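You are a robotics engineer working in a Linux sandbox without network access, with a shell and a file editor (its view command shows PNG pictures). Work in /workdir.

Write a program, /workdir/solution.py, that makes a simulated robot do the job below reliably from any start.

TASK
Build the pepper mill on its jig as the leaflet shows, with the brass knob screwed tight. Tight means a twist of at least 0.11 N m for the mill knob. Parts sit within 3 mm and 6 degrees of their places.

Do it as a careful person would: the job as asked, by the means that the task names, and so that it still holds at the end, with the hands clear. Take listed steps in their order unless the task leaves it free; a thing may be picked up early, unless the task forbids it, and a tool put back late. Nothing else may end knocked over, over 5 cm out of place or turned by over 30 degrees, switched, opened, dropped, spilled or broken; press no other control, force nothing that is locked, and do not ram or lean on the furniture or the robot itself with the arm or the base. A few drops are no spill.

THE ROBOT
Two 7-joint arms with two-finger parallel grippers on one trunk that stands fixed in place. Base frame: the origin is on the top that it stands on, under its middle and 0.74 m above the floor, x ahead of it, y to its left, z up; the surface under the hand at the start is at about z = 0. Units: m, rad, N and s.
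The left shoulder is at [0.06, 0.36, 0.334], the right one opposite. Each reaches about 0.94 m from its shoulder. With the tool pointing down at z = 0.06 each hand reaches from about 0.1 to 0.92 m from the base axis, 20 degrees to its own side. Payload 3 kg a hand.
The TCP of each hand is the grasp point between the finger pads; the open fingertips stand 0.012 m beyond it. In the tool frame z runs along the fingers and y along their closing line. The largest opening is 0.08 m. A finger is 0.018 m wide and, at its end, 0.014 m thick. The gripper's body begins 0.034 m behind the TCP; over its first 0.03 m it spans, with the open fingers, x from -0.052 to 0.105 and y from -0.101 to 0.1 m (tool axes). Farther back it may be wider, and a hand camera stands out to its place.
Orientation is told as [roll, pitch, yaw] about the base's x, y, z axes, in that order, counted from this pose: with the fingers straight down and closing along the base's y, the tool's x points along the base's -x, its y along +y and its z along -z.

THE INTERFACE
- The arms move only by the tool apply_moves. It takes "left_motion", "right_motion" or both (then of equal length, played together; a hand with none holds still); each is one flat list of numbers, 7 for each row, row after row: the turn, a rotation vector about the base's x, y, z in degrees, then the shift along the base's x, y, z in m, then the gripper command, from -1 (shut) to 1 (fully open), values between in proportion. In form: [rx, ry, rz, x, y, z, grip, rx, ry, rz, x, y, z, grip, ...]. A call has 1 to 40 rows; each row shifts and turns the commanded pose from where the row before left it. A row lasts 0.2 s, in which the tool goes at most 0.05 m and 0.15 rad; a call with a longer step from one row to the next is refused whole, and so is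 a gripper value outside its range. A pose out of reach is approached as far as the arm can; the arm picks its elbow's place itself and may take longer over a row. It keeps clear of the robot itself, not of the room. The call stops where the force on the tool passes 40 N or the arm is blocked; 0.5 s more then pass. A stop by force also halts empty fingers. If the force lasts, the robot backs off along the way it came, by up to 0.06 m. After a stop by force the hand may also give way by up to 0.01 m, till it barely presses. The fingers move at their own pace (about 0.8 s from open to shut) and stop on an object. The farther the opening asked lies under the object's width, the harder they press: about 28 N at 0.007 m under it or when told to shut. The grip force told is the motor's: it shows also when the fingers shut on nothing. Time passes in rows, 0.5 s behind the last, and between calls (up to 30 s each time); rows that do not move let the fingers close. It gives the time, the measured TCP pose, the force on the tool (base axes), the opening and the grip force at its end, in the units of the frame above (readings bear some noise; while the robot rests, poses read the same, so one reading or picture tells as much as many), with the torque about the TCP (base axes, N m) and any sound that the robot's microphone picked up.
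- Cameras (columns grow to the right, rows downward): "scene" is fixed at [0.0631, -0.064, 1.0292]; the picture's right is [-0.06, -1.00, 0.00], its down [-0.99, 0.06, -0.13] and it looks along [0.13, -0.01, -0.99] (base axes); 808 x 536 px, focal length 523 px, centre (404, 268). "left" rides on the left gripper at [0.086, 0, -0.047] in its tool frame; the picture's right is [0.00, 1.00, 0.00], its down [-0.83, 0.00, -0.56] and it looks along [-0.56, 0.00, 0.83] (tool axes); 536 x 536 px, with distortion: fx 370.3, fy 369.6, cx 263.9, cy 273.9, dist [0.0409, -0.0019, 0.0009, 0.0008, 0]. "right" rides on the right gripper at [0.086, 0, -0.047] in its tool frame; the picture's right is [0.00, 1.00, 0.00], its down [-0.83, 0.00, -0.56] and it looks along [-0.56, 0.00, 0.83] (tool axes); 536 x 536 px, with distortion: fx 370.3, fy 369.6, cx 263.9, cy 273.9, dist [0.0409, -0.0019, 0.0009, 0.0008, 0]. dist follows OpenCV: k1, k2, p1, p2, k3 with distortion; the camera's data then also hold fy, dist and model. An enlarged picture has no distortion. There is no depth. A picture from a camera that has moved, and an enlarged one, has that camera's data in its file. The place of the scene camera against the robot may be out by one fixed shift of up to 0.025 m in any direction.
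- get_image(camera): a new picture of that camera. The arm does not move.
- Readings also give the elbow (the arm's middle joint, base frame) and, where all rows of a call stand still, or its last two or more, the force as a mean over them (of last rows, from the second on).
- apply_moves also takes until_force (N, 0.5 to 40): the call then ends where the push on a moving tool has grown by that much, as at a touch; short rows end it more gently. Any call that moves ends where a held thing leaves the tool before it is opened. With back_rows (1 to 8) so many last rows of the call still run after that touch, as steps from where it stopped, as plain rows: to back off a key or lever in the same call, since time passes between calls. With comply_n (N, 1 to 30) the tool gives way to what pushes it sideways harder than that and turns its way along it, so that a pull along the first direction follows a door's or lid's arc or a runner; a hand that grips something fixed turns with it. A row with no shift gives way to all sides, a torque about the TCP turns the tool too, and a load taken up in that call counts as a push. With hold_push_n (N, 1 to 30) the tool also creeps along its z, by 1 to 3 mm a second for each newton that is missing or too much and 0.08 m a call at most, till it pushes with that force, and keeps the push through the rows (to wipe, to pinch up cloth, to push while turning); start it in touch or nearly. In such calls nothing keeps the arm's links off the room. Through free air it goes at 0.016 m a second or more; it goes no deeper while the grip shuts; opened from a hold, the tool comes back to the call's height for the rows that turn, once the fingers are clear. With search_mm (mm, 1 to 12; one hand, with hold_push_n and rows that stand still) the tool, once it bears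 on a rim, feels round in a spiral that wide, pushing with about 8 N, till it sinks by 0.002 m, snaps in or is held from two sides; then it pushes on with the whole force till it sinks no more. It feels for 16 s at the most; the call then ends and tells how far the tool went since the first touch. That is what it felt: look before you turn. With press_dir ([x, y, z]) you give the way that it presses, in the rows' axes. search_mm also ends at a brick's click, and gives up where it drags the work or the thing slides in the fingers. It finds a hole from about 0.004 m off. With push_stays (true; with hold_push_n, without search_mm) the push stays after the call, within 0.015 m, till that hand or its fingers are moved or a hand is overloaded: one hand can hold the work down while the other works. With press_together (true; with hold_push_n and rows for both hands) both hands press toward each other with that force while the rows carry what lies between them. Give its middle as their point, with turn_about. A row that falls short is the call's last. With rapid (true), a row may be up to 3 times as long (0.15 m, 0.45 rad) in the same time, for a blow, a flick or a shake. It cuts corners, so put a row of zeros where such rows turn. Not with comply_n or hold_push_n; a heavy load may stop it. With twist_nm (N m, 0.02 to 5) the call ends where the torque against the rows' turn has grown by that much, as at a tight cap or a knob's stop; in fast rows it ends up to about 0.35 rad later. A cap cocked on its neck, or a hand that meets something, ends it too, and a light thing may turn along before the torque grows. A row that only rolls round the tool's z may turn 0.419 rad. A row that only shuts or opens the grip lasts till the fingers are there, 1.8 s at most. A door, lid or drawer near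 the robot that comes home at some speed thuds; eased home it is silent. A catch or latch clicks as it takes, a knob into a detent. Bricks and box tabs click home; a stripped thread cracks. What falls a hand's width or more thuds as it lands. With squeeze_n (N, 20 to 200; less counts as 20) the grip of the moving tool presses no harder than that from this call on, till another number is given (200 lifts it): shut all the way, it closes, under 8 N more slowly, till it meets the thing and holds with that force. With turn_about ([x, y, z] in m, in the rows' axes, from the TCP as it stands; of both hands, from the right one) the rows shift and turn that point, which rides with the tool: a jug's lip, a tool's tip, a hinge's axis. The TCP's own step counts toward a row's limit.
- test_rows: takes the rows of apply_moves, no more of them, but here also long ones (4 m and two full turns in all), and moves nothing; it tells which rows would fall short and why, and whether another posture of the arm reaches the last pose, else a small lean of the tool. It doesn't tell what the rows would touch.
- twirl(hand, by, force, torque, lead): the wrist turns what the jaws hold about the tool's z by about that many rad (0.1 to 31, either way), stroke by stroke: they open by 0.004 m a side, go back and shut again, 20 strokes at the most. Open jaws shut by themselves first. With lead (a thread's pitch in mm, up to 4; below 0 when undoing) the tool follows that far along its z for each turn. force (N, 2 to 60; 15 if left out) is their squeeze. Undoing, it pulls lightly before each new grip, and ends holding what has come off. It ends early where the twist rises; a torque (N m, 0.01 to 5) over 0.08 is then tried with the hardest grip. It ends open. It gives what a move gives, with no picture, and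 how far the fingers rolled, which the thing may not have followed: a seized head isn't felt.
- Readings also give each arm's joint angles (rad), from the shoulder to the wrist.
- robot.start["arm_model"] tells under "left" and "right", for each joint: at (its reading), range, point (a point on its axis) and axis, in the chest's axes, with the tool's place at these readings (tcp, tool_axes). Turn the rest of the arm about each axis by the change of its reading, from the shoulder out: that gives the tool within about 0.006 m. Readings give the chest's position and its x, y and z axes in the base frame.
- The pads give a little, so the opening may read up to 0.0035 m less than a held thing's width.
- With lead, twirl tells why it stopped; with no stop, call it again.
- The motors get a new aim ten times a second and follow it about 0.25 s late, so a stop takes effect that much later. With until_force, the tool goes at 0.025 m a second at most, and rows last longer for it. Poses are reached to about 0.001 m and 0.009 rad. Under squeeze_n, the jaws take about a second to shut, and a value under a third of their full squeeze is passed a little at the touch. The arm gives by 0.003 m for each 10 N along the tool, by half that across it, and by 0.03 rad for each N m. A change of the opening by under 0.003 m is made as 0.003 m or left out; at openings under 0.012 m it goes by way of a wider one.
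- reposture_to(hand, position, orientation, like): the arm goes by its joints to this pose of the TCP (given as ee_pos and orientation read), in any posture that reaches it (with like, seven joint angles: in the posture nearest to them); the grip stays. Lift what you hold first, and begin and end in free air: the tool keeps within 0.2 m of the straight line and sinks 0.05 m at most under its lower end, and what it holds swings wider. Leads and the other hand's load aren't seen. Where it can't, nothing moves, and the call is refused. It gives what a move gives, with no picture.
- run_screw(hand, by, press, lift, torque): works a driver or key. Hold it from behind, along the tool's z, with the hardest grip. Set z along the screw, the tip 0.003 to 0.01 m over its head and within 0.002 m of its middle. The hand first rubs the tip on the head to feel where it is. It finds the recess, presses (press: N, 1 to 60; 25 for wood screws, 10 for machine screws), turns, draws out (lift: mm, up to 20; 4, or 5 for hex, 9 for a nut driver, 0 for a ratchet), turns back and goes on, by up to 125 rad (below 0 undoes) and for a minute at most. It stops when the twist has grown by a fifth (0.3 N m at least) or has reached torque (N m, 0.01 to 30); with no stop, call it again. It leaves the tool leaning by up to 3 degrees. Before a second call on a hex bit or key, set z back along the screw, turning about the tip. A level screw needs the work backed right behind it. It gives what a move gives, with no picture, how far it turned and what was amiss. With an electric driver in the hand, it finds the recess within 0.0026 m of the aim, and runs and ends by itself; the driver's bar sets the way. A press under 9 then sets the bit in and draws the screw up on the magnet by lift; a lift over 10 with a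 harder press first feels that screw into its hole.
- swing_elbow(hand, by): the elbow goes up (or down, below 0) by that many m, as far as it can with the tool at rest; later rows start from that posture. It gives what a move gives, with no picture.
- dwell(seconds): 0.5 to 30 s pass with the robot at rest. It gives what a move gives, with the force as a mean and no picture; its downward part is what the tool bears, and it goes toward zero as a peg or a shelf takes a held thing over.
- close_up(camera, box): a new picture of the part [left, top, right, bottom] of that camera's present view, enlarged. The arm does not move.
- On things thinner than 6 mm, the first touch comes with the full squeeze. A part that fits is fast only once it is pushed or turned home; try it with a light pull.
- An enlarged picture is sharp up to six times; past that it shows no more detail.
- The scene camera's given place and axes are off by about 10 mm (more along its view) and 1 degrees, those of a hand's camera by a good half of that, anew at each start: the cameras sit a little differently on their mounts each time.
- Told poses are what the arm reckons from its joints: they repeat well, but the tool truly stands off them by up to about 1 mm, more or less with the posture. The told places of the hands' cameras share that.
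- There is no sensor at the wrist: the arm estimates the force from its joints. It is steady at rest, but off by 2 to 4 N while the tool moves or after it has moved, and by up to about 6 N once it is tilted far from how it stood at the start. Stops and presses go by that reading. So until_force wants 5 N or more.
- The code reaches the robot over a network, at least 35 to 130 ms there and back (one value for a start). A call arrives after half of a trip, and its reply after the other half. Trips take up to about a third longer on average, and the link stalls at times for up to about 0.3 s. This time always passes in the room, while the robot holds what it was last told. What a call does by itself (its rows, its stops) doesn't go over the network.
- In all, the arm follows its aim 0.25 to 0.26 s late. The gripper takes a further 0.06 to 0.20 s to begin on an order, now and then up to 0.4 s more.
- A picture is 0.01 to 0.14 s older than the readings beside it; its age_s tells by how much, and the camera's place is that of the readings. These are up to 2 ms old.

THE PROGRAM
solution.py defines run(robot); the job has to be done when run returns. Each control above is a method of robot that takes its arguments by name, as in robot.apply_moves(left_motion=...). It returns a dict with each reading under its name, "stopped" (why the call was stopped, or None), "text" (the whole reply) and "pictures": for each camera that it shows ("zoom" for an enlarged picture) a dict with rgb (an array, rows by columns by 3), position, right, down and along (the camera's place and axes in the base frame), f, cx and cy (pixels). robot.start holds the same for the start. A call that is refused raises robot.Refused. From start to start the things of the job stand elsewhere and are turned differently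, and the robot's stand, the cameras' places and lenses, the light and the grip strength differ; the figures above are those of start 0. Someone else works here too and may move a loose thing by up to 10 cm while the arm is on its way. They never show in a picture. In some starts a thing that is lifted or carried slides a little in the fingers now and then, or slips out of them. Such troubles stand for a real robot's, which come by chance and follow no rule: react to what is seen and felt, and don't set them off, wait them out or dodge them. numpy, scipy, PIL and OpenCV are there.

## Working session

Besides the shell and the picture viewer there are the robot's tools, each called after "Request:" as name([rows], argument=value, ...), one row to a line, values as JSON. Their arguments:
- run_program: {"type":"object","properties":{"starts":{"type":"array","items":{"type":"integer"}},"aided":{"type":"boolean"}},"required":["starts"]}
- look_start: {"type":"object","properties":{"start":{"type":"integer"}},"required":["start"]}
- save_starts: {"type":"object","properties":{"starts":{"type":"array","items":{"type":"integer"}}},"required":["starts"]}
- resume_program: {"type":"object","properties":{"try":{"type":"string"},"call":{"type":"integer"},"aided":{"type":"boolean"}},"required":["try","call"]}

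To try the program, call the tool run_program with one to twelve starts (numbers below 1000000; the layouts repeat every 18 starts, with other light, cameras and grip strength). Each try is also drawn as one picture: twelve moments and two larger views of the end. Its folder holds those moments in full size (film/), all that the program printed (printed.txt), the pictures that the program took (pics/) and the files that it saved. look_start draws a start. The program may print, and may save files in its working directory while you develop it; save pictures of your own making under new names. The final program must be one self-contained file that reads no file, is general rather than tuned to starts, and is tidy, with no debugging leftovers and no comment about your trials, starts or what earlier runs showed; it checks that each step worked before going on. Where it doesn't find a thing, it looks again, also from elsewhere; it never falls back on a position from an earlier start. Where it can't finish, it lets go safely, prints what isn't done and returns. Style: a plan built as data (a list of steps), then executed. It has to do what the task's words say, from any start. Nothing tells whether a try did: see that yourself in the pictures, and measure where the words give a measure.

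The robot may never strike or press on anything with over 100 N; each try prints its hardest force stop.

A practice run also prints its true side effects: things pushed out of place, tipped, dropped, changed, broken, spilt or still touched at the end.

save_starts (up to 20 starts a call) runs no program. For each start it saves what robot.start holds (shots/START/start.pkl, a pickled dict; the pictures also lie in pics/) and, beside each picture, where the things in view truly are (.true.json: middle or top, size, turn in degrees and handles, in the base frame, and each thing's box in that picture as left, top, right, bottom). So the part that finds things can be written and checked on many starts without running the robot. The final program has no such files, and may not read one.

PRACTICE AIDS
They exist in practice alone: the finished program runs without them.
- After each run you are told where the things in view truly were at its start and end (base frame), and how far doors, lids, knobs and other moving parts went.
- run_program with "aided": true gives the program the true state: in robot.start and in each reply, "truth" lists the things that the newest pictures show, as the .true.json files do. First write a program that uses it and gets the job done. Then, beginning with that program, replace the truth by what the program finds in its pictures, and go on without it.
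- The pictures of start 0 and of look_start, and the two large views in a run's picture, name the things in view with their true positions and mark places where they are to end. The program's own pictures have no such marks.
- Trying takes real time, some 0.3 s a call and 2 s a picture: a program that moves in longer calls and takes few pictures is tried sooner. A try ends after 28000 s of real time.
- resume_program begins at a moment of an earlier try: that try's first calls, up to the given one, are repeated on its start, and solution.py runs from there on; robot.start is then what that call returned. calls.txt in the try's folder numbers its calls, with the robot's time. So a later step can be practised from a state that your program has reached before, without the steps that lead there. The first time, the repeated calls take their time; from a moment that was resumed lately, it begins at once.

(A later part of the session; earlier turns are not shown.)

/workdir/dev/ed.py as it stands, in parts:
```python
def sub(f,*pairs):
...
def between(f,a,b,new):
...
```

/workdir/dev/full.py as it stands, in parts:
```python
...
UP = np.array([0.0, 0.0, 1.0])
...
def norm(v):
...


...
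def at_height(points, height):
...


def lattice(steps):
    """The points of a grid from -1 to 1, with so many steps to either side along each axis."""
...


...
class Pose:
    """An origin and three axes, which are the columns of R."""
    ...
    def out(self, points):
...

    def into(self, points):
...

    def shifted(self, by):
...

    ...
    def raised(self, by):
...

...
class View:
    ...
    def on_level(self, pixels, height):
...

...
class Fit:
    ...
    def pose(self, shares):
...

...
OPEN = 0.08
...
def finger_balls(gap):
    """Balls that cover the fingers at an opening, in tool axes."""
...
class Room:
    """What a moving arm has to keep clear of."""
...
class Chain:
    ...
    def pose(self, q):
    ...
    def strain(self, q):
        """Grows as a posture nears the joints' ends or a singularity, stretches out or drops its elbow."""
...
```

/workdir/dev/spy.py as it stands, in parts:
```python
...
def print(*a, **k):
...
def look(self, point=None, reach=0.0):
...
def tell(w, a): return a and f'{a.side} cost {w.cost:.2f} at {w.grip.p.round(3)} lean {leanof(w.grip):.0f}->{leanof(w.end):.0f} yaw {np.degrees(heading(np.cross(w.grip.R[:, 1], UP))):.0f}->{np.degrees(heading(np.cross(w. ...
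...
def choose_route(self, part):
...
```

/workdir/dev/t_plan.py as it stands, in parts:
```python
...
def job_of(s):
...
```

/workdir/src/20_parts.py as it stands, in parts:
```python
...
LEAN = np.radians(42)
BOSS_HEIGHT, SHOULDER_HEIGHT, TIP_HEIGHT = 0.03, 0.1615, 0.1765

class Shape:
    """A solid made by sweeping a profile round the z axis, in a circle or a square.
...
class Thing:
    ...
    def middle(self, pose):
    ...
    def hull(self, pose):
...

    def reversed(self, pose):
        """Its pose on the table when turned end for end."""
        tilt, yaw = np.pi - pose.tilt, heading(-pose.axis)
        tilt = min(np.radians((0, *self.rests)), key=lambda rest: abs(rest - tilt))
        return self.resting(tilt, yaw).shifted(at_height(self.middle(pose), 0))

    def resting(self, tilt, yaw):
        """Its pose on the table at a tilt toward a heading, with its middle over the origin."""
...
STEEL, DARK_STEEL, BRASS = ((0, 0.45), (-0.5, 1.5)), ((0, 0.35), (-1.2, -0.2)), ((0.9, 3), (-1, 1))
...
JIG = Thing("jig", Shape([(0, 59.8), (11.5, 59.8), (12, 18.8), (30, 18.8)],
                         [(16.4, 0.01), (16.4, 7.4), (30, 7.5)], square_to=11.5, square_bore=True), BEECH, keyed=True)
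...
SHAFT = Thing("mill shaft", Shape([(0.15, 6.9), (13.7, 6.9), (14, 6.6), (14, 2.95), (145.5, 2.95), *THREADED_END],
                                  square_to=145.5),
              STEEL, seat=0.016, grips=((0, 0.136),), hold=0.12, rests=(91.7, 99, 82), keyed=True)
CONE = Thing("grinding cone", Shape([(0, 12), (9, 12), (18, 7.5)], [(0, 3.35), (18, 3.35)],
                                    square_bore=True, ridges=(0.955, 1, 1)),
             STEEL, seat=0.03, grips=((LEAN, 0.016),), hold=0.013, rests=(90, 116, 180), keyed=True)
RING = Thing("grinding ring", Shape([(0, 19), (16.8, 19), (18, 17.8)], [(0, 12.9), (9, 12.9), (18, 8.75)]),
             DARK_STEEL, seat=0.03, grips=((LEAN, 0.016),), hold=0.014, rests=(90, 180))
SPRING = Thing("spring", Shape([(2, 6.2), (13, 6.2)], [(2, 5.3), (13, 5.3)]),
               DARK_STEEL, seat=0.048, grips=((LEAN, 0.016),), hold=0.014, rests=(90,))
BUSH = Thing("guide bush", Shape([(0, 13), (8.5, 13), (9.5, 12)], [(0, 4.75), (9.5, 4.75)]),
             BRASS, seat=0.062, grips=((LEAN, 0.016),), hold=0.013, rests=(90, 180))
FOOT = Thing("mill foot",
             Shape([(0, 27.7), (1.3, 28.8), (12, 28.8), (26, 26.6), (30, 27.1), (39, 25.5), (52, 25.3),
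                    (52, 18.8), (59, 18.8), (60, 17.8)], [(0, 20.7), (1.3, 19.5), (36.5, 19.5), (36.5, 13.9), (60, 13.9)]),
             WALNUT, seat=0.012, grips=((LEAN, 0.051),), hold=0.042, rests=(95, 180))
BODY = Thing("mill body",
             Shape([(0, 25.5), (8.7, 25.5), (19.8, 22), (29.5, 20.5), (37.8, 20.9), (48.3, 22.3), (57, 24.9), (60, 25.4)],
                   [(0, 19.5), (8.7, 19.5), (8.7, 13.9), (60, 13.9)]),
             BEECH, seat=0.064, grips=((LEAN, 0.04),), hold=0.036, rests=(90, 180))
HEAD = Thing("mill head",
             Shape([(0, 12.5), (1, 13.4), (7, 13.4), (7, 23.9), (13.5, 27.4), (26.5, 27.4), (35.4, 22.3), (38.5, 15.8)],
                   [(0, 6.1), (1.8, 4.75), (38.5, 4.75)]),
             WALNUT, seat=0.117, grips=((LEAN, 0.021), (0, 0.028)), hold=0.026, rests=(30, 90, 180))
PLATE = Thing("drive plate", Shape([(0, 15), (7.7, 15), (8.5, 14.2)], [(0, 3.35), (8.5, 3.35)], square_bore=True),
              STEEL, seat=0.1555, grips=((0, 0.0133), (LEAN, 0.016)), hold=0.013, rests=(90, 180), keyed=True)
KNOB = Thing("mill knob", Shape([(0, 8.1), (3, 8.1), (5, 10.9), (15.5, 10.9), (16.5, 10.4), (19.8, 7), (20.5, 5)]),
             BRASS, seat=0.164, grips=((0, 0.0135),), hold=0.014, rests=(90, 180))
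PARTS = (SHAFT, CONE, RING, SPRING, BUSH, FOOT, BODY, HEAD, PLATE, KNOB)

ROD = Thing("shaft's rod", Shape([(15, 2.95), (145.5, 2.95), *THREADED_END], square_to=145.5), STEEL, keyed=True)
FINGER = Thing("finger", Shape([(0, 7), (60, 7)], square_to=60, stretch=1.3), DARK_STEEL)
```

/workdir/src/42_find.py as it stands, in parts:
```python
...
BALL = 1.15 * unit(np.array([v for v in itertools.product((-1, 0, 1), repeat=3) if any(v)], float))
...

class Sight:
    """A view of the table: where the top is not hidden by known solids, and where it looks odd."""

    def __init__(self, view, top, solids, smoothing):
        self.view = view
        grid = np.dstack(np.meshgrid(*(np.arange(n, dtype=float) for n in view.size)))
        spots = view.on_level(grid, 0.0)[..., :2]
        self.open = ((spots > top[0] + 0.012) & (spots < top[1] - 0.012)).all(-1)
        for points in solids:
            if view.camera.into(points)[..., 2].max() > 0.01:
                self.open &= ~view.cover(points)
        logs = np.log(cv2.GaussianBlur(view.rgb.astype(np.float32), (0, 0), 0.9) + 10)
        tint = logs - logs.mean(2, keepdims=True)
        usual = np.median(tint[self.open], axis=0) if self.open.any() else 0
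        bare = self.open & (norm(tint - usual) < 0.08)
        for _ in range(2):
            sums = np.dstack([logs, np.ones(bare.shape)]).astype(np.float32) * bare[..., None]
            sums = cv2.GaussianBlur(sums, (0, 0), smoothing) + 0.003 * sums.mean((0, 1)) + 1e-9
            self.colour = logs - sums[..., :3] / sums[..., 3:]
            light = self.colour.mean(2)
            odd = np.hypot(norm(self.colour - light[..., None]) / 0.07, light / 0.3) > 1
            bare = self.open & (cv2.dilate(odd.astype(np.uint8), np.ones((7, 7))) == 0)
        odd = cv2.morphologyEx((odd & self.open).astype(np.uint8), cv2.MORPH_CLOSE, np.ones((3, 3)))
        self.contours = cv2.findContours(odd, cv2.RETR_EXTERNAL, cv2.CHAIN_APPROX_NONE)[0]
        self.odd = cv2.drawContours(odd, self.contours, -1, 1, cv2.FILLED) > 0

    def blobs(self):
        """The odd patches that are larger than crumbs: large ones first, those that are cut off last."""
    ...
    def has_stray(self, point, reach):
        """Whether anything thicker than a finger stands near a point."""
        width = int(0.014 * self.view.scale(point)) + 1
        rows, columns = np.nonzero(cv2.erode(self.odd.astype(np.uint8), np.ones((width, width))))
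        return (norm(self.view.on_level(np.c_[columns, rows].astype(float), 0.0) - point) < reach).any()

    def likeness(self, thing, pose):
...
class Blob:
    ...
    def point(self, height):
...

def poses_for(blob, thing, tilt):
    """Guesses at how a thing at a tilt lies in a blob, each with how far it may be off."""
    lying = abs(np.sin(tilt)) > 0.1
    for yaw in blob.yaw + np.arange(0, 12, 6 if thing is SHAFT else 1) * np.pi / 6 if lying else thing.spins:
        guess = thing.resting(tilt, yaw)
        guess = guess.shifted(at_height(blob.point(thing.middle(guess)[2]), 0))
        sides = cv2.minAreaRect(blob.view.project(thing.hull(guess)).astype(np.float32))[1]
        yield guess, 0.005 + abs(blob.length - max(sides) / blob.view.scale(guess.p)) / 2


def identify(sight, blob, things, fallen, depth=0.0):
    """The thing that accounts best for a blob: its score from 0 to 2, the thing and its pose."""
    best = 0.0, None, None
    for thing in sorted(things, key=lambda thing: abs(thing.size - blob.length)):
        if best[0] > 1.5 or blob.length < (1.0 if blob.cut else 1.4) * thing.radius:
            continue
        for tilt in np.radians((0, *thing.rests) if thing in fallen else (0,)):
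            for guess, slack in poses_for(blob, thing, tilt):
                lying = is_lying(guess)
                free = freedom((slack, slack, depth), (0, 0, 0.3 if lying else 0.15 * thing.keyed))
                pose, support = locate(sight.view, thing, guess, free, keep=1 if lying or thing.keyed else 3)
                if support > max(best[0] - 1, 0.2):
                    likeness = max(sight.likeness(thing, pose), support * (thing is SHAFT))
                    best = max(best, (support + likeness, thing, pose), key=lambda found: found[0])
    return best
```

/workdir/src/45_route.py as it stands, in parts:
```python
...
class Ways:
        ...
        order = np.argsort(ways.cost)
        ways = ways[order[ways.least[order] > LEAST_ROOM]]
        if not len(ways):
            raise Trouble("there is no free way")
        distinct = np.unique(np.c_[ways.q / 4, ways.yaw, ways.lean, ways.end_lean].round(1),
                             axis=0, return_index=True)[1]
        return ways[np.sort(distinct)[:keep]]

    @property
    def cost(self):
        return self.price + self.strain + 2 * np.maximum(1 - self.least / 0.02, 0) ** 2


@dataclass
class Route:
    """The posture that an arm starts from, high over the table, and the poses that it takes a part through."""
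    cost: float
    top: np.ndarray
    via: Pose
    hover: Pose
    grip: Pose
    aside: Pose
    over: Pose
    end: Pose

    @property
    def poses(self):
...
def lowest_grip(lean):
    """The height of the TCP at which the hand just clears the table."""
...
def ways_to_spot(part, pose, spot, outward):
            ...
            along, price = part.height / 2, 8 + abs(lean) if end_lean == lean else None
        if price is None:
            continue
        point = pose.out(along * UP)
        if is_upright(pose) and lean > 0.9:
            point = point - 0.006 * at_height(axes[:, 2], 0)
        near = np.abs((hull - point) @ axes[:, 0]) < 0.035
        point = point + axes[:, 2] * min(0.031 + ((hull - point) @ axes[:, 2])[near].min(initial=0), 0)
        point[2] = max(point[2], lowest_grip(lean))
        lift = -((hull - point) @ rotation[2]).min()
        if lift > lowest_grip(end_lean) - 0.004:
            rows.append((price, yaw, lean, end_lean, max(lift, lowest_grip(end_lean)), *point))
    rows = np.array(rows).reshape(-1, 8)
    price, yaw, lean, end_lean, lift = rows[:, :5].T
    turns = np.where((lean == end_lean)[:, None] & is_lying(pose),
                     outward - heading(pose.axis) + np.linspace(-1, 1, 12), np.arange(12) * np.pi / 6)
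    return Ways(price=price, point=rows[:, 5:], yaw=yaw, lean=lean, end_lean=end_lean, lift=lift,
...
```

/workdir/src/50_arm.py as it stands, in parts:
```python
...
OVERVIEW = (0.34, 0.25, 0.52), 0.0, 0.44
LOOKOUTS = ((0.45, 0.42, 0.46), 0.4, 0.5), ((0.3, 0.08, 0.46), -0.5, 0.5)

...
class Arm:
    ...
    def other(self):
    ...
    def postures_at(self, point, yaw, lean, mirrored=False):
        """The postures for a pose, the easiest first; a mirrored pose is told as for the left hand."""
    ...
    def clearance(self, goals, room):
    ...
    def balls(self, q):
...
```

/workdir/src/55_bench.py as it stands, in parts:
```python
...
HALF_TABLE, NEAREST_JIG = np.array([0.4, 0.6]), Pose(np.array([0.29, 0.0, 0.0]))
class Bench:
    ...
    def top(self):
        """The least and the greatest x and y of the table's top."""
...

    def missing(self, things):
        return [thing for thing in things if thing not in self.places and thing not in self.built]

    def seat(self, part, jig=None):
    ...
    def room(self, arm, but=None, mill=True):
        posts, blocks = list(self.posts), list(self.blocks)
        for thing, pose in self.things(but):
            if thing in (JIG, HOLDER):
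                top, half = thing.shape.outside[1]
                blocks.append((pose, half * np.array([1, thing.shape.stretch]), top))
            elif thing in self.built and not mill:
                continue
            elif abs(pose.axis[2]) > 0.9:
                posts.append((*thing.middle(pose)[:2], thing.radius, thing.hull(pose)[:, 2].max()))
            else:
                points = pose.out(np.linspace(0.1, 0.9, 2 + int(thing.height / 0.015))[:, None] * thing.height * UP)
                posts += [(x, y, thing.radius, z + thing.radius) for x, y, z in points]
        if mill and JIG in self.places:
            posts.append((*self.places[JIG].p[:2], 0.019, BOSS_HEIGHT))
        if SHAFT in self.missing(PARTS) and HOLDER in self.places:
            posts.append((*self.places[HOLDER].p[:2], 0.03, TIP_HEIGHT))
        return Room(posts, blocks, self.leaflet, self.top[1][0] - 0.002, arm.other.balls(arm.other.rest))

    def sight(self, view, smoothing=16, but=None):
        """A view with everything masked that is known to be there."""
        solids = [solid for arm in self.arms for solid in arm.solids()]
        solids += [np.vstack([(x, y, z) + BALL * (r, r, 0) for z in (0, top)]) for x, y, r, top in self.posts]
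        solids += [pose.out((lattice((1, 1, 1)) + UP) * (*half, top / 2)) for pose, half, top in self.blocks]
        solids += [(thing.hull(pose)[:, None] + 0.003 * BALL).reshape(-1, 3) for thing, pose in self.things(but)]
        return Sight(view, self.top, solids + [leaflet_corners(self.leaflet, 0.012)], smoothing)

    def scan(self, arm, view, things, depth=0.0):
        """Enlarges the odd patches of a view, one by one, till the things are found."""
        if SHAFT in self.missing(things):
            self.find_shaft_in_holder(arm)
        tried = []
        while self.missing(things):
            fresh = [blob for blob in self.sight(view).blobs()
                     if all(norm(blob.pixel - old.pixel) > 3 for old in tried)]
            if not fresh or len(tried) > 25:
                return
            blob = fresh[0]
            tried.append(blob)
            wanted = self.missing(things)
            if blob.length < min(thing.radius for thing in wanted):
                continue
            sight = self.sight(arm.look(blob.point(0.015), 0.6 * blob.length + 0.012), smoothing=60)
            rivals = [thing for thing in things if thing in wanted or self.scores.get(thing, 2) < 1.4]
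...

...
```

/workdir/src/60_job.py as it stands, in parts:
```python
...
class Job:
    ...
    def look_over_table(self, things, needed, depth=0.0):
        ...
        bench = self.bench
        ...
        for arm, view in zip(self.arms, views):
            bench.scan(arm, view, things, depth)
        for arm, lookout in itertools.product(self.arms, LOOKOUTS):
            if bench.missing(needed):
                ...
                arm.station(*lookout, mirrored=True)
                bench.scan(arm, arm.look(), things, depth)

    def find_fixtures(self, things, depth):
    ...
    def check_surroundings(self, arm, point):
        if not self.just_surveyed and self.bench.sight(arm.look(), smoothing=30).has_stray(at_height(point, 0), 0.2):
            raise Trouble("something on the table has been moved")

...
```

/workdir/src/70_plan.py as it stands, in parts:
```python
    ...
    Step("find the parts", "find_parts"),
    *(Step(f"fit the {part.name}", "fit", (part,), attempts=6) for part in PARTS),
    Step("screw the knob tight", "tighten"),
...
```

View /tmp/m.png

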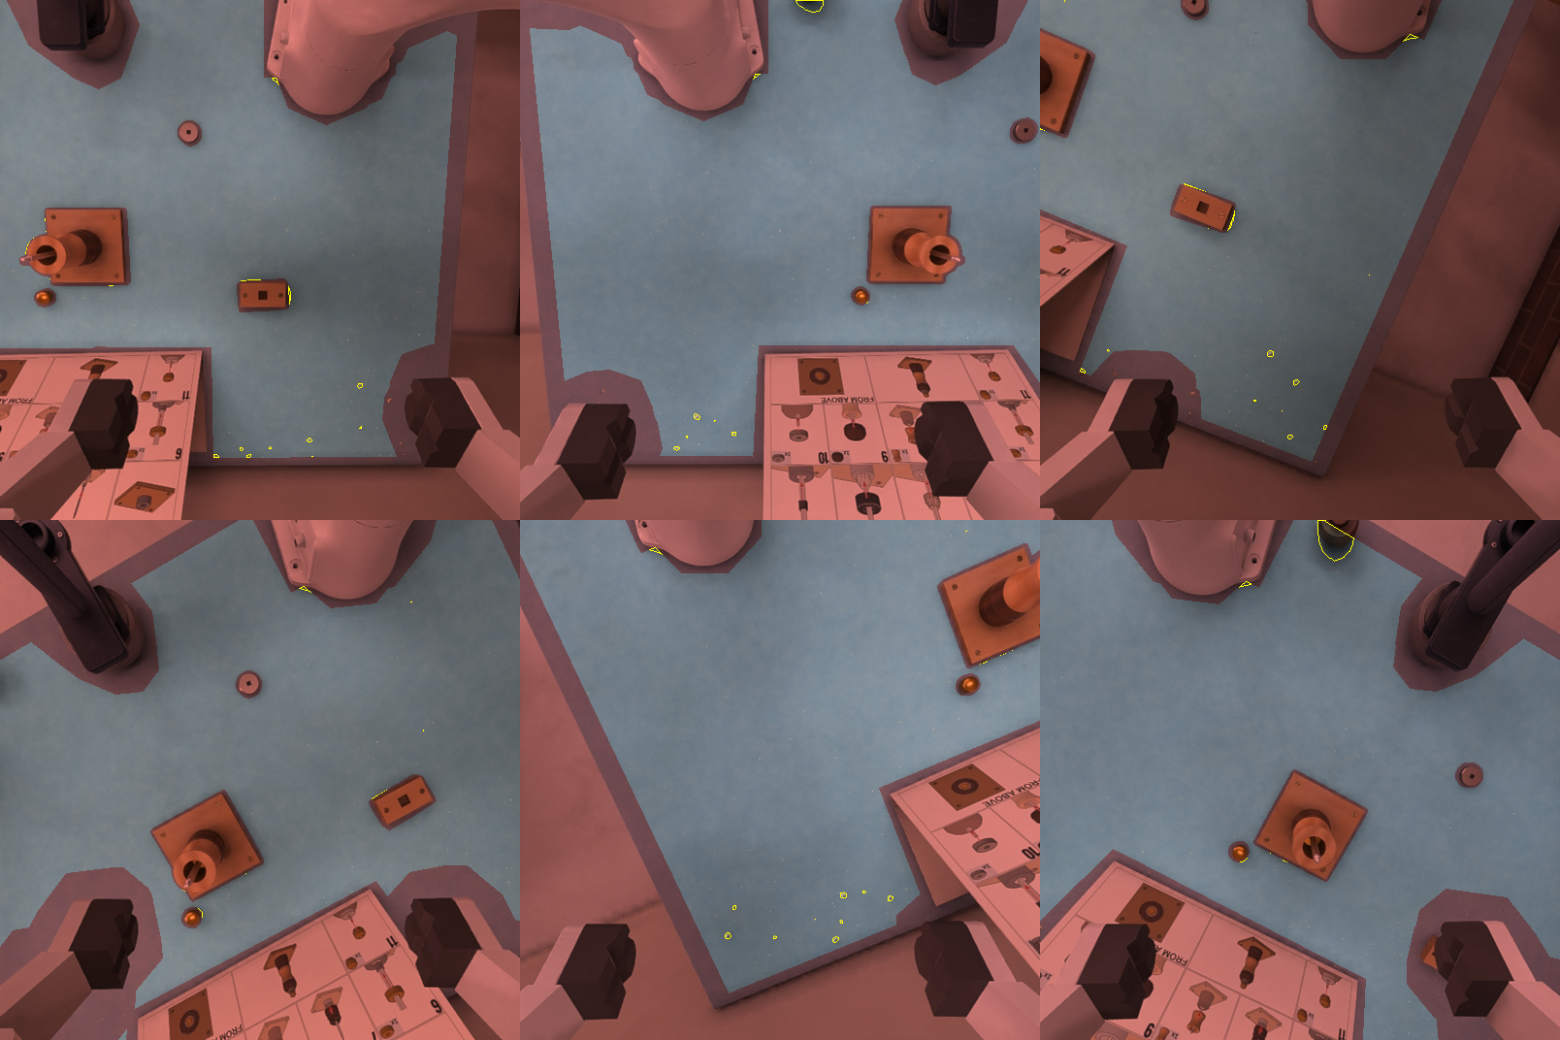

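```bash
cd /workdir/dev; export OMP_NUM_THREADS=1; python3 - <<'E'
from ed import *
sub('src/20_parts.py',
('BOSS_HEIGHT, SHOULDER_HEIGHT, TIP_HEIGHT = 0.03, 0.1615, 0.1765','BOARD_HEIGHT, BOSS_HEIGHT, SHOULDER_HEIGHT, TIP_HEIGHT = 0.012, 0.03, 0.1615, 0.1765'),
('grips=((0, 0.0133), (LEAN, 0.016))','grips=((LEAN, 0.016), (0, 0.0133))'),
('''    def reversed(self, pose):
        """Its pose on the table when turned end for end."""
''','''    def ground(self, pose):
        """The height of what it rests on: the table, or the board of the jig."""
        return BOARD_HEIGHT * (self.hull(pose)[:, 2].min() > 0.008)

    def reversed(self, pose):
        """Its pose when turned end for end."""
'''),
('shifted(at_height(self.middle(pose), 0))','shifted(at_height(self.middle(pose), self.ground(pose)))'))
sub('src/45_route.py',('point[2] = max(point[2], lowest_grip(lean))','point[2] = max(point[2], part.ground(pose) + lowest_grip(lean))'))
sub('src/42_find.py',
('''class Sight:
    """A view of the table: where the top is not hidden by known solids, and where it looks odd."""

    def __init__(self, view, top, solids, smoothing):
        self.view = view
''','''@dataclass
class Top:
    """A level rectangle on which things may lie."""
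    middle: Pose
    half: np.ndarray


class Sight:
    """A view of a top: where it is not hidden by known solids, and where it looks odd."""

    def __init__(self, view, top, solids, smoothing):
        self.view, self.level = view, top.middle.p[2]
'''),
('''        spots = view.on_level(grid, 0.0)[..., :2]
        self.open = ((spots > top[0] + 0.012) & (spots < top[1] - 0.012)).all(-1)
''','''        self.open = (np.abs(top.middle.into(view.on_level(grid, self.level))[..., :2]) < top.half).all(-1)
'''),
('def poses_for(blob, thing, tilt):','def poses_for(blob, thing, tilt, level):'),
('guess = thing.resting(tilt, yaw)\n','guess = thing.resting(tilt, yaw).raised(level)\n'),
('poses_for(blob, thing, tilt):\n                lying','poses_for(blob, thing, tilt, sight.level):\n                lying'),
('''                    likeness = max(sight.likeness(thing, pose), support * (thing is SHAFT))
''','''                    faint = thing is SHAFT or sight.level > 0
                    likeness = max(sight.likeness(thing, pose), support * faint)
'''),
('''    """The thing that accounts best for a blob: its score from 0 to 2, the thing and its pose."""
''','''    """The thing that accounts best for a blob: its score from 0 to 2, the thing and its pose.

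    The outline alone is enough for the shaft, which mirrors the table, and for what lies on the jig's wood.
    """
'''))
between('src/55_bench.py','    @property\n    def top','    def missing','''    @property
    def table(self):
        return Top(Pose(at_height(self.places.get(JIG, NEAREST_JIG).p, 0)), HALF_TABLE - 0.012)

    @property
    def board(self):
        return Top(self.places[JIG].raised(BOARD_HEIGHT), np.full(2, 0.056))

''')
sub('src/55_bench.py',
('''        return Room(posts, blocks, self.leaflet, self.top[1][0] - 0.002, arm.other.balls(arm.other.rest))
''','''        wall = self.table.middle.p[0] + HALF_TABLE[0] - 0.002
        return Room(posts, blocks, self.leaflet, wall, arm.other.balls(arm.other.rest))
'''),
('''    def sight(self, view, smoothing=16, but=None):
        """A view with everything masked that is known to be there."""
        solids = [solid for arm in self.arms for solid in arm.solids()]
''','''    def sight(self, view, top, smoothing):
        """A view with everything masked that is known to be there, or may be in its seat."""
        solids = [solid for arm in self.arms for solid in arm.solids()]
        things = self.things(but=JIG if top.middle.p[2] else None)
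        if JIG in self.places:
            things += [(part, self.seat(part)) for part in PARTS[len(self.built):][:1]]
            things.append((RING, self.places[JIG].raised(BOARD_HEIGHT)))
'''),
('for pose, half, top in self.blocks]\n        solids += [(thing.hull(pose)[:, None] + 0.003 * BALL).reshape(-1, 3) for thing, pose in self.things(but)]\n        return Sight(view, self.top,',
 'for pose, half, top in self.blocks]\n        solids += [(thing.hull(pose)[:, None] + 0.003 * BALL).reshape(-1, 3) for thing, pose in things]\n        return Sight(view, top,'),
('''        solids += [np.vstack([(x, y, z) + BALL * (r, r, 0) for z in (0, top)]) for x, y, r, top in self.posts]
        solids += [pose.out((lattice((1, 1, 1)) + UP) * (*half, top / 2)) for pose, half, top in self.blocks]
''','''        solids += [np.vstack([(x, y, z) + BALL * (r, r, 0) for z in (0, high)]) for x, y, r, high in self.posts]
        solids += [pose.out((lattice((1, 1, 1)) + UP) * (*half, high / 2)) for pose, half, high in self.blocks]
'''),
('def scan(self, arm, view, things, depth=0.0):','def scan(self, arm, view, top, things, depth=0.0):'),
('''        if SHAFT in self.missing(things):
            self.find_shaft''','''        if SHAFT in self.missing(things):
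            self.find_shaft'''),
('self.sight(view).blobs()','self.sight(view, top, smoothing=16).blobs()'),
('0.6 * blob.length + 0.012), smoothing=60)','0.6 * blob.length + 0.012), top, smoothing=60)'))
sub('src/55_bench.py',
('''            things += [(part, self.seat(part)) for part in PARTS[len(self.built):][:1]]
            things.append((RING, self.places[JIG].raised(BOARD_HEIGHT)))
''','''            things += [(BOSS, self.places[JIG]), *((part, self.seat(part)) for part in PARTS[len(self.built):][:1])]
'''))
sub('src/20_parts.py',('ROD = Thing(','BOSS = Thing("jig\'s boss", Shape([(12, 18.8), (30, 18.8)]), STEEL)\nROD = Thing('))
sub('src/50_arm.py',
('LOOKOUTS = ((0.45, 0.42, 0.46), 0.4, 0.5), ((0.3, 0.08, 0.46), -0.5, 0.5)',
 '''LOOKOUTS = (((0.45, 0.42, 0.46), 0.4, 0.5), ((0.3, 0.08, 0.46), -0.5, 0.5),
            ((0.25, 0.15, 0.44), -0.3, 0.15), ((0.27, 0.56, 0.44), 0.3, 0.15))'''))
sub('src/60_job.py',
('            bench.scan(arm, view, things, depth)\n','            bench.scan(arm, view, bench.table, things, depth)\n'),
('''                bench.scan(arm, arm.look(), things, depth)
''','''                view = arm.look()
                bench.scan(arm, view, bench.table, things, depth)
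                if bench.fallen.intersection(needed):
                    bench.scan(arm, view, bench.board, bench.missing(needed))
'''),
('''        if not self.just_surveyed and self.bench.sight(arm.look(), smoothing=30).has_stray(at_height(point, 0), 0.2):
''','''        if not self.just_surveyed and self.bench.sight(arm.look(), self.bench.table, 30).has_stray(point, 0.2):
'''))
sub('src/42_find.py',('''        return (norm(self.view.on_level(np.c_[columns, rows].astype(float), 0.0) - point) < reach).any()
''','''        return (norm(self.view.on_level(np.c_[columns, rows].astype(float), 0.0) - at_height(point, 0)) < reach).any()
'''))
sub('src/70_plan.py',('attempts=6','attempts=8'))
E
cd ..; dev/build.sh dev/spy.py; cd dev; python3 - <<'E'
from t_plan import *
job=job_of(3); b=job.bench
for a in job.arms:
    for L in LOOKOUTS:
        q=a.postures_at(*L,mirrored=True); print(a.side,L,a.chain.clearance(q,b.room(a),finger_balls(OPEN))[:3],a.chain.strain(q)[:3])
for x in PARTS[:7]: b.places.pop(x,None); b.built.append(x)
b.places[HEAD]=HEAD.resting(np.pi,0).shifted([-.044,-.2,0]); w,a,m=job.choose_route(HEAD); print(tell(w,a))
rng=np.random.default_rng(0)
for s,p in((1,CONE),(2,RING),(4,SPRING),(5,BUSH),(7,FOOT),(8,BODY),(9,HEAD),(11,PLATE),(13,KNOB)):
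  for k in range(2):
    job=job_of(s); b=job.bench
    for x in PARTS[:PARTS.index(p)]: b.places.pop(x,None); b.built.append(x)
    while True:
        d=rng.uniform(-.055,.055,2)
        if norm(d)>p.radius+(.029 if FOOT in b.built else .019): break
    tilt=rng.choice((0,*p.rests)); b.places[p]=p.resting(np.radians(tilt),rng.uniform(0,7)).shifted(b.places[JIG].p+[*d,.012])
    try: w,a,m=job.choose_route(p); print(p.name,d,tilt,m,tell(w,a),w.grip.p[2].round(4))
    except Trouble: print(p.name,d,tilt,'NONE')
E
```

```text
left ((0.45, 0.42, 0.46), 0.4, 0.5) [0.115 0.115 0.115] [0. 0. 0.]
left ((0.3, 0.08, 0.46), -0.5, 0.5) [0.152 0.205 0.082] [0. 0. 0.]
left ((0.25, 0.15, 0.44), -0.3, 0.15) [0.121 0.129 0.054] [0. 0. 0.]
left ((0.27, 0.56, 0.44), 0.3, 0.15) [0.111 0.126 0.068] [0. 0. 0.]
right ((0.45, 0.42, 0.46), 0.4, 0.5) [0.115 0.115 0.115] [0. 0. 0.]
right ((0.3, 0.08, 0.46), -0.5, 0.5) [0.152 0.204 0.082] [0. 0. 0.]
right ((0.25, 0.15, 0.44), -0.3, 0.15) [0.121 0.129 0.054] [0. 0. 0.]
right ((0.27, 0.56, 0.44), 0.3, 0.15) [0.111 0.126 0.068] [0. 0. 0.]Traceback (most recent call last):
  File "<stdin>", line 7, in <module>
  File "/workdir/dev/full.py", line 1607, in choose_route
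    raise Trouble(f"neither hand can get at the {part.name}")
full.Trouble: neither hand can get at the mill head
```

```bash
cd /workdir; ls; wc -l src/*.py; cat dev/build.sh
```

```text
__pycache__
dev
pics
runs
shots
solution.py
src
start0
  151 src/10_head.py
  152 src/20_parts.py
  214 src/30_view.py
  198 src/40_kin.py
  148 src/42_find.py
  217 src/45_route.py
  198 src/50_arm.py
  121 src/55_bench.py
  395 src/60_job.py
   47 src/70_plan.py
 1841 total
#!/bin/bash
cd /workdir
cat src/[0-9]*.py > dev/full.py
if [ -n "$1" ]; then cat dev/full.py "$@" > solution.py; else cp dev/full.py solution.py; fi
python3 -m py_compile solution.py
```

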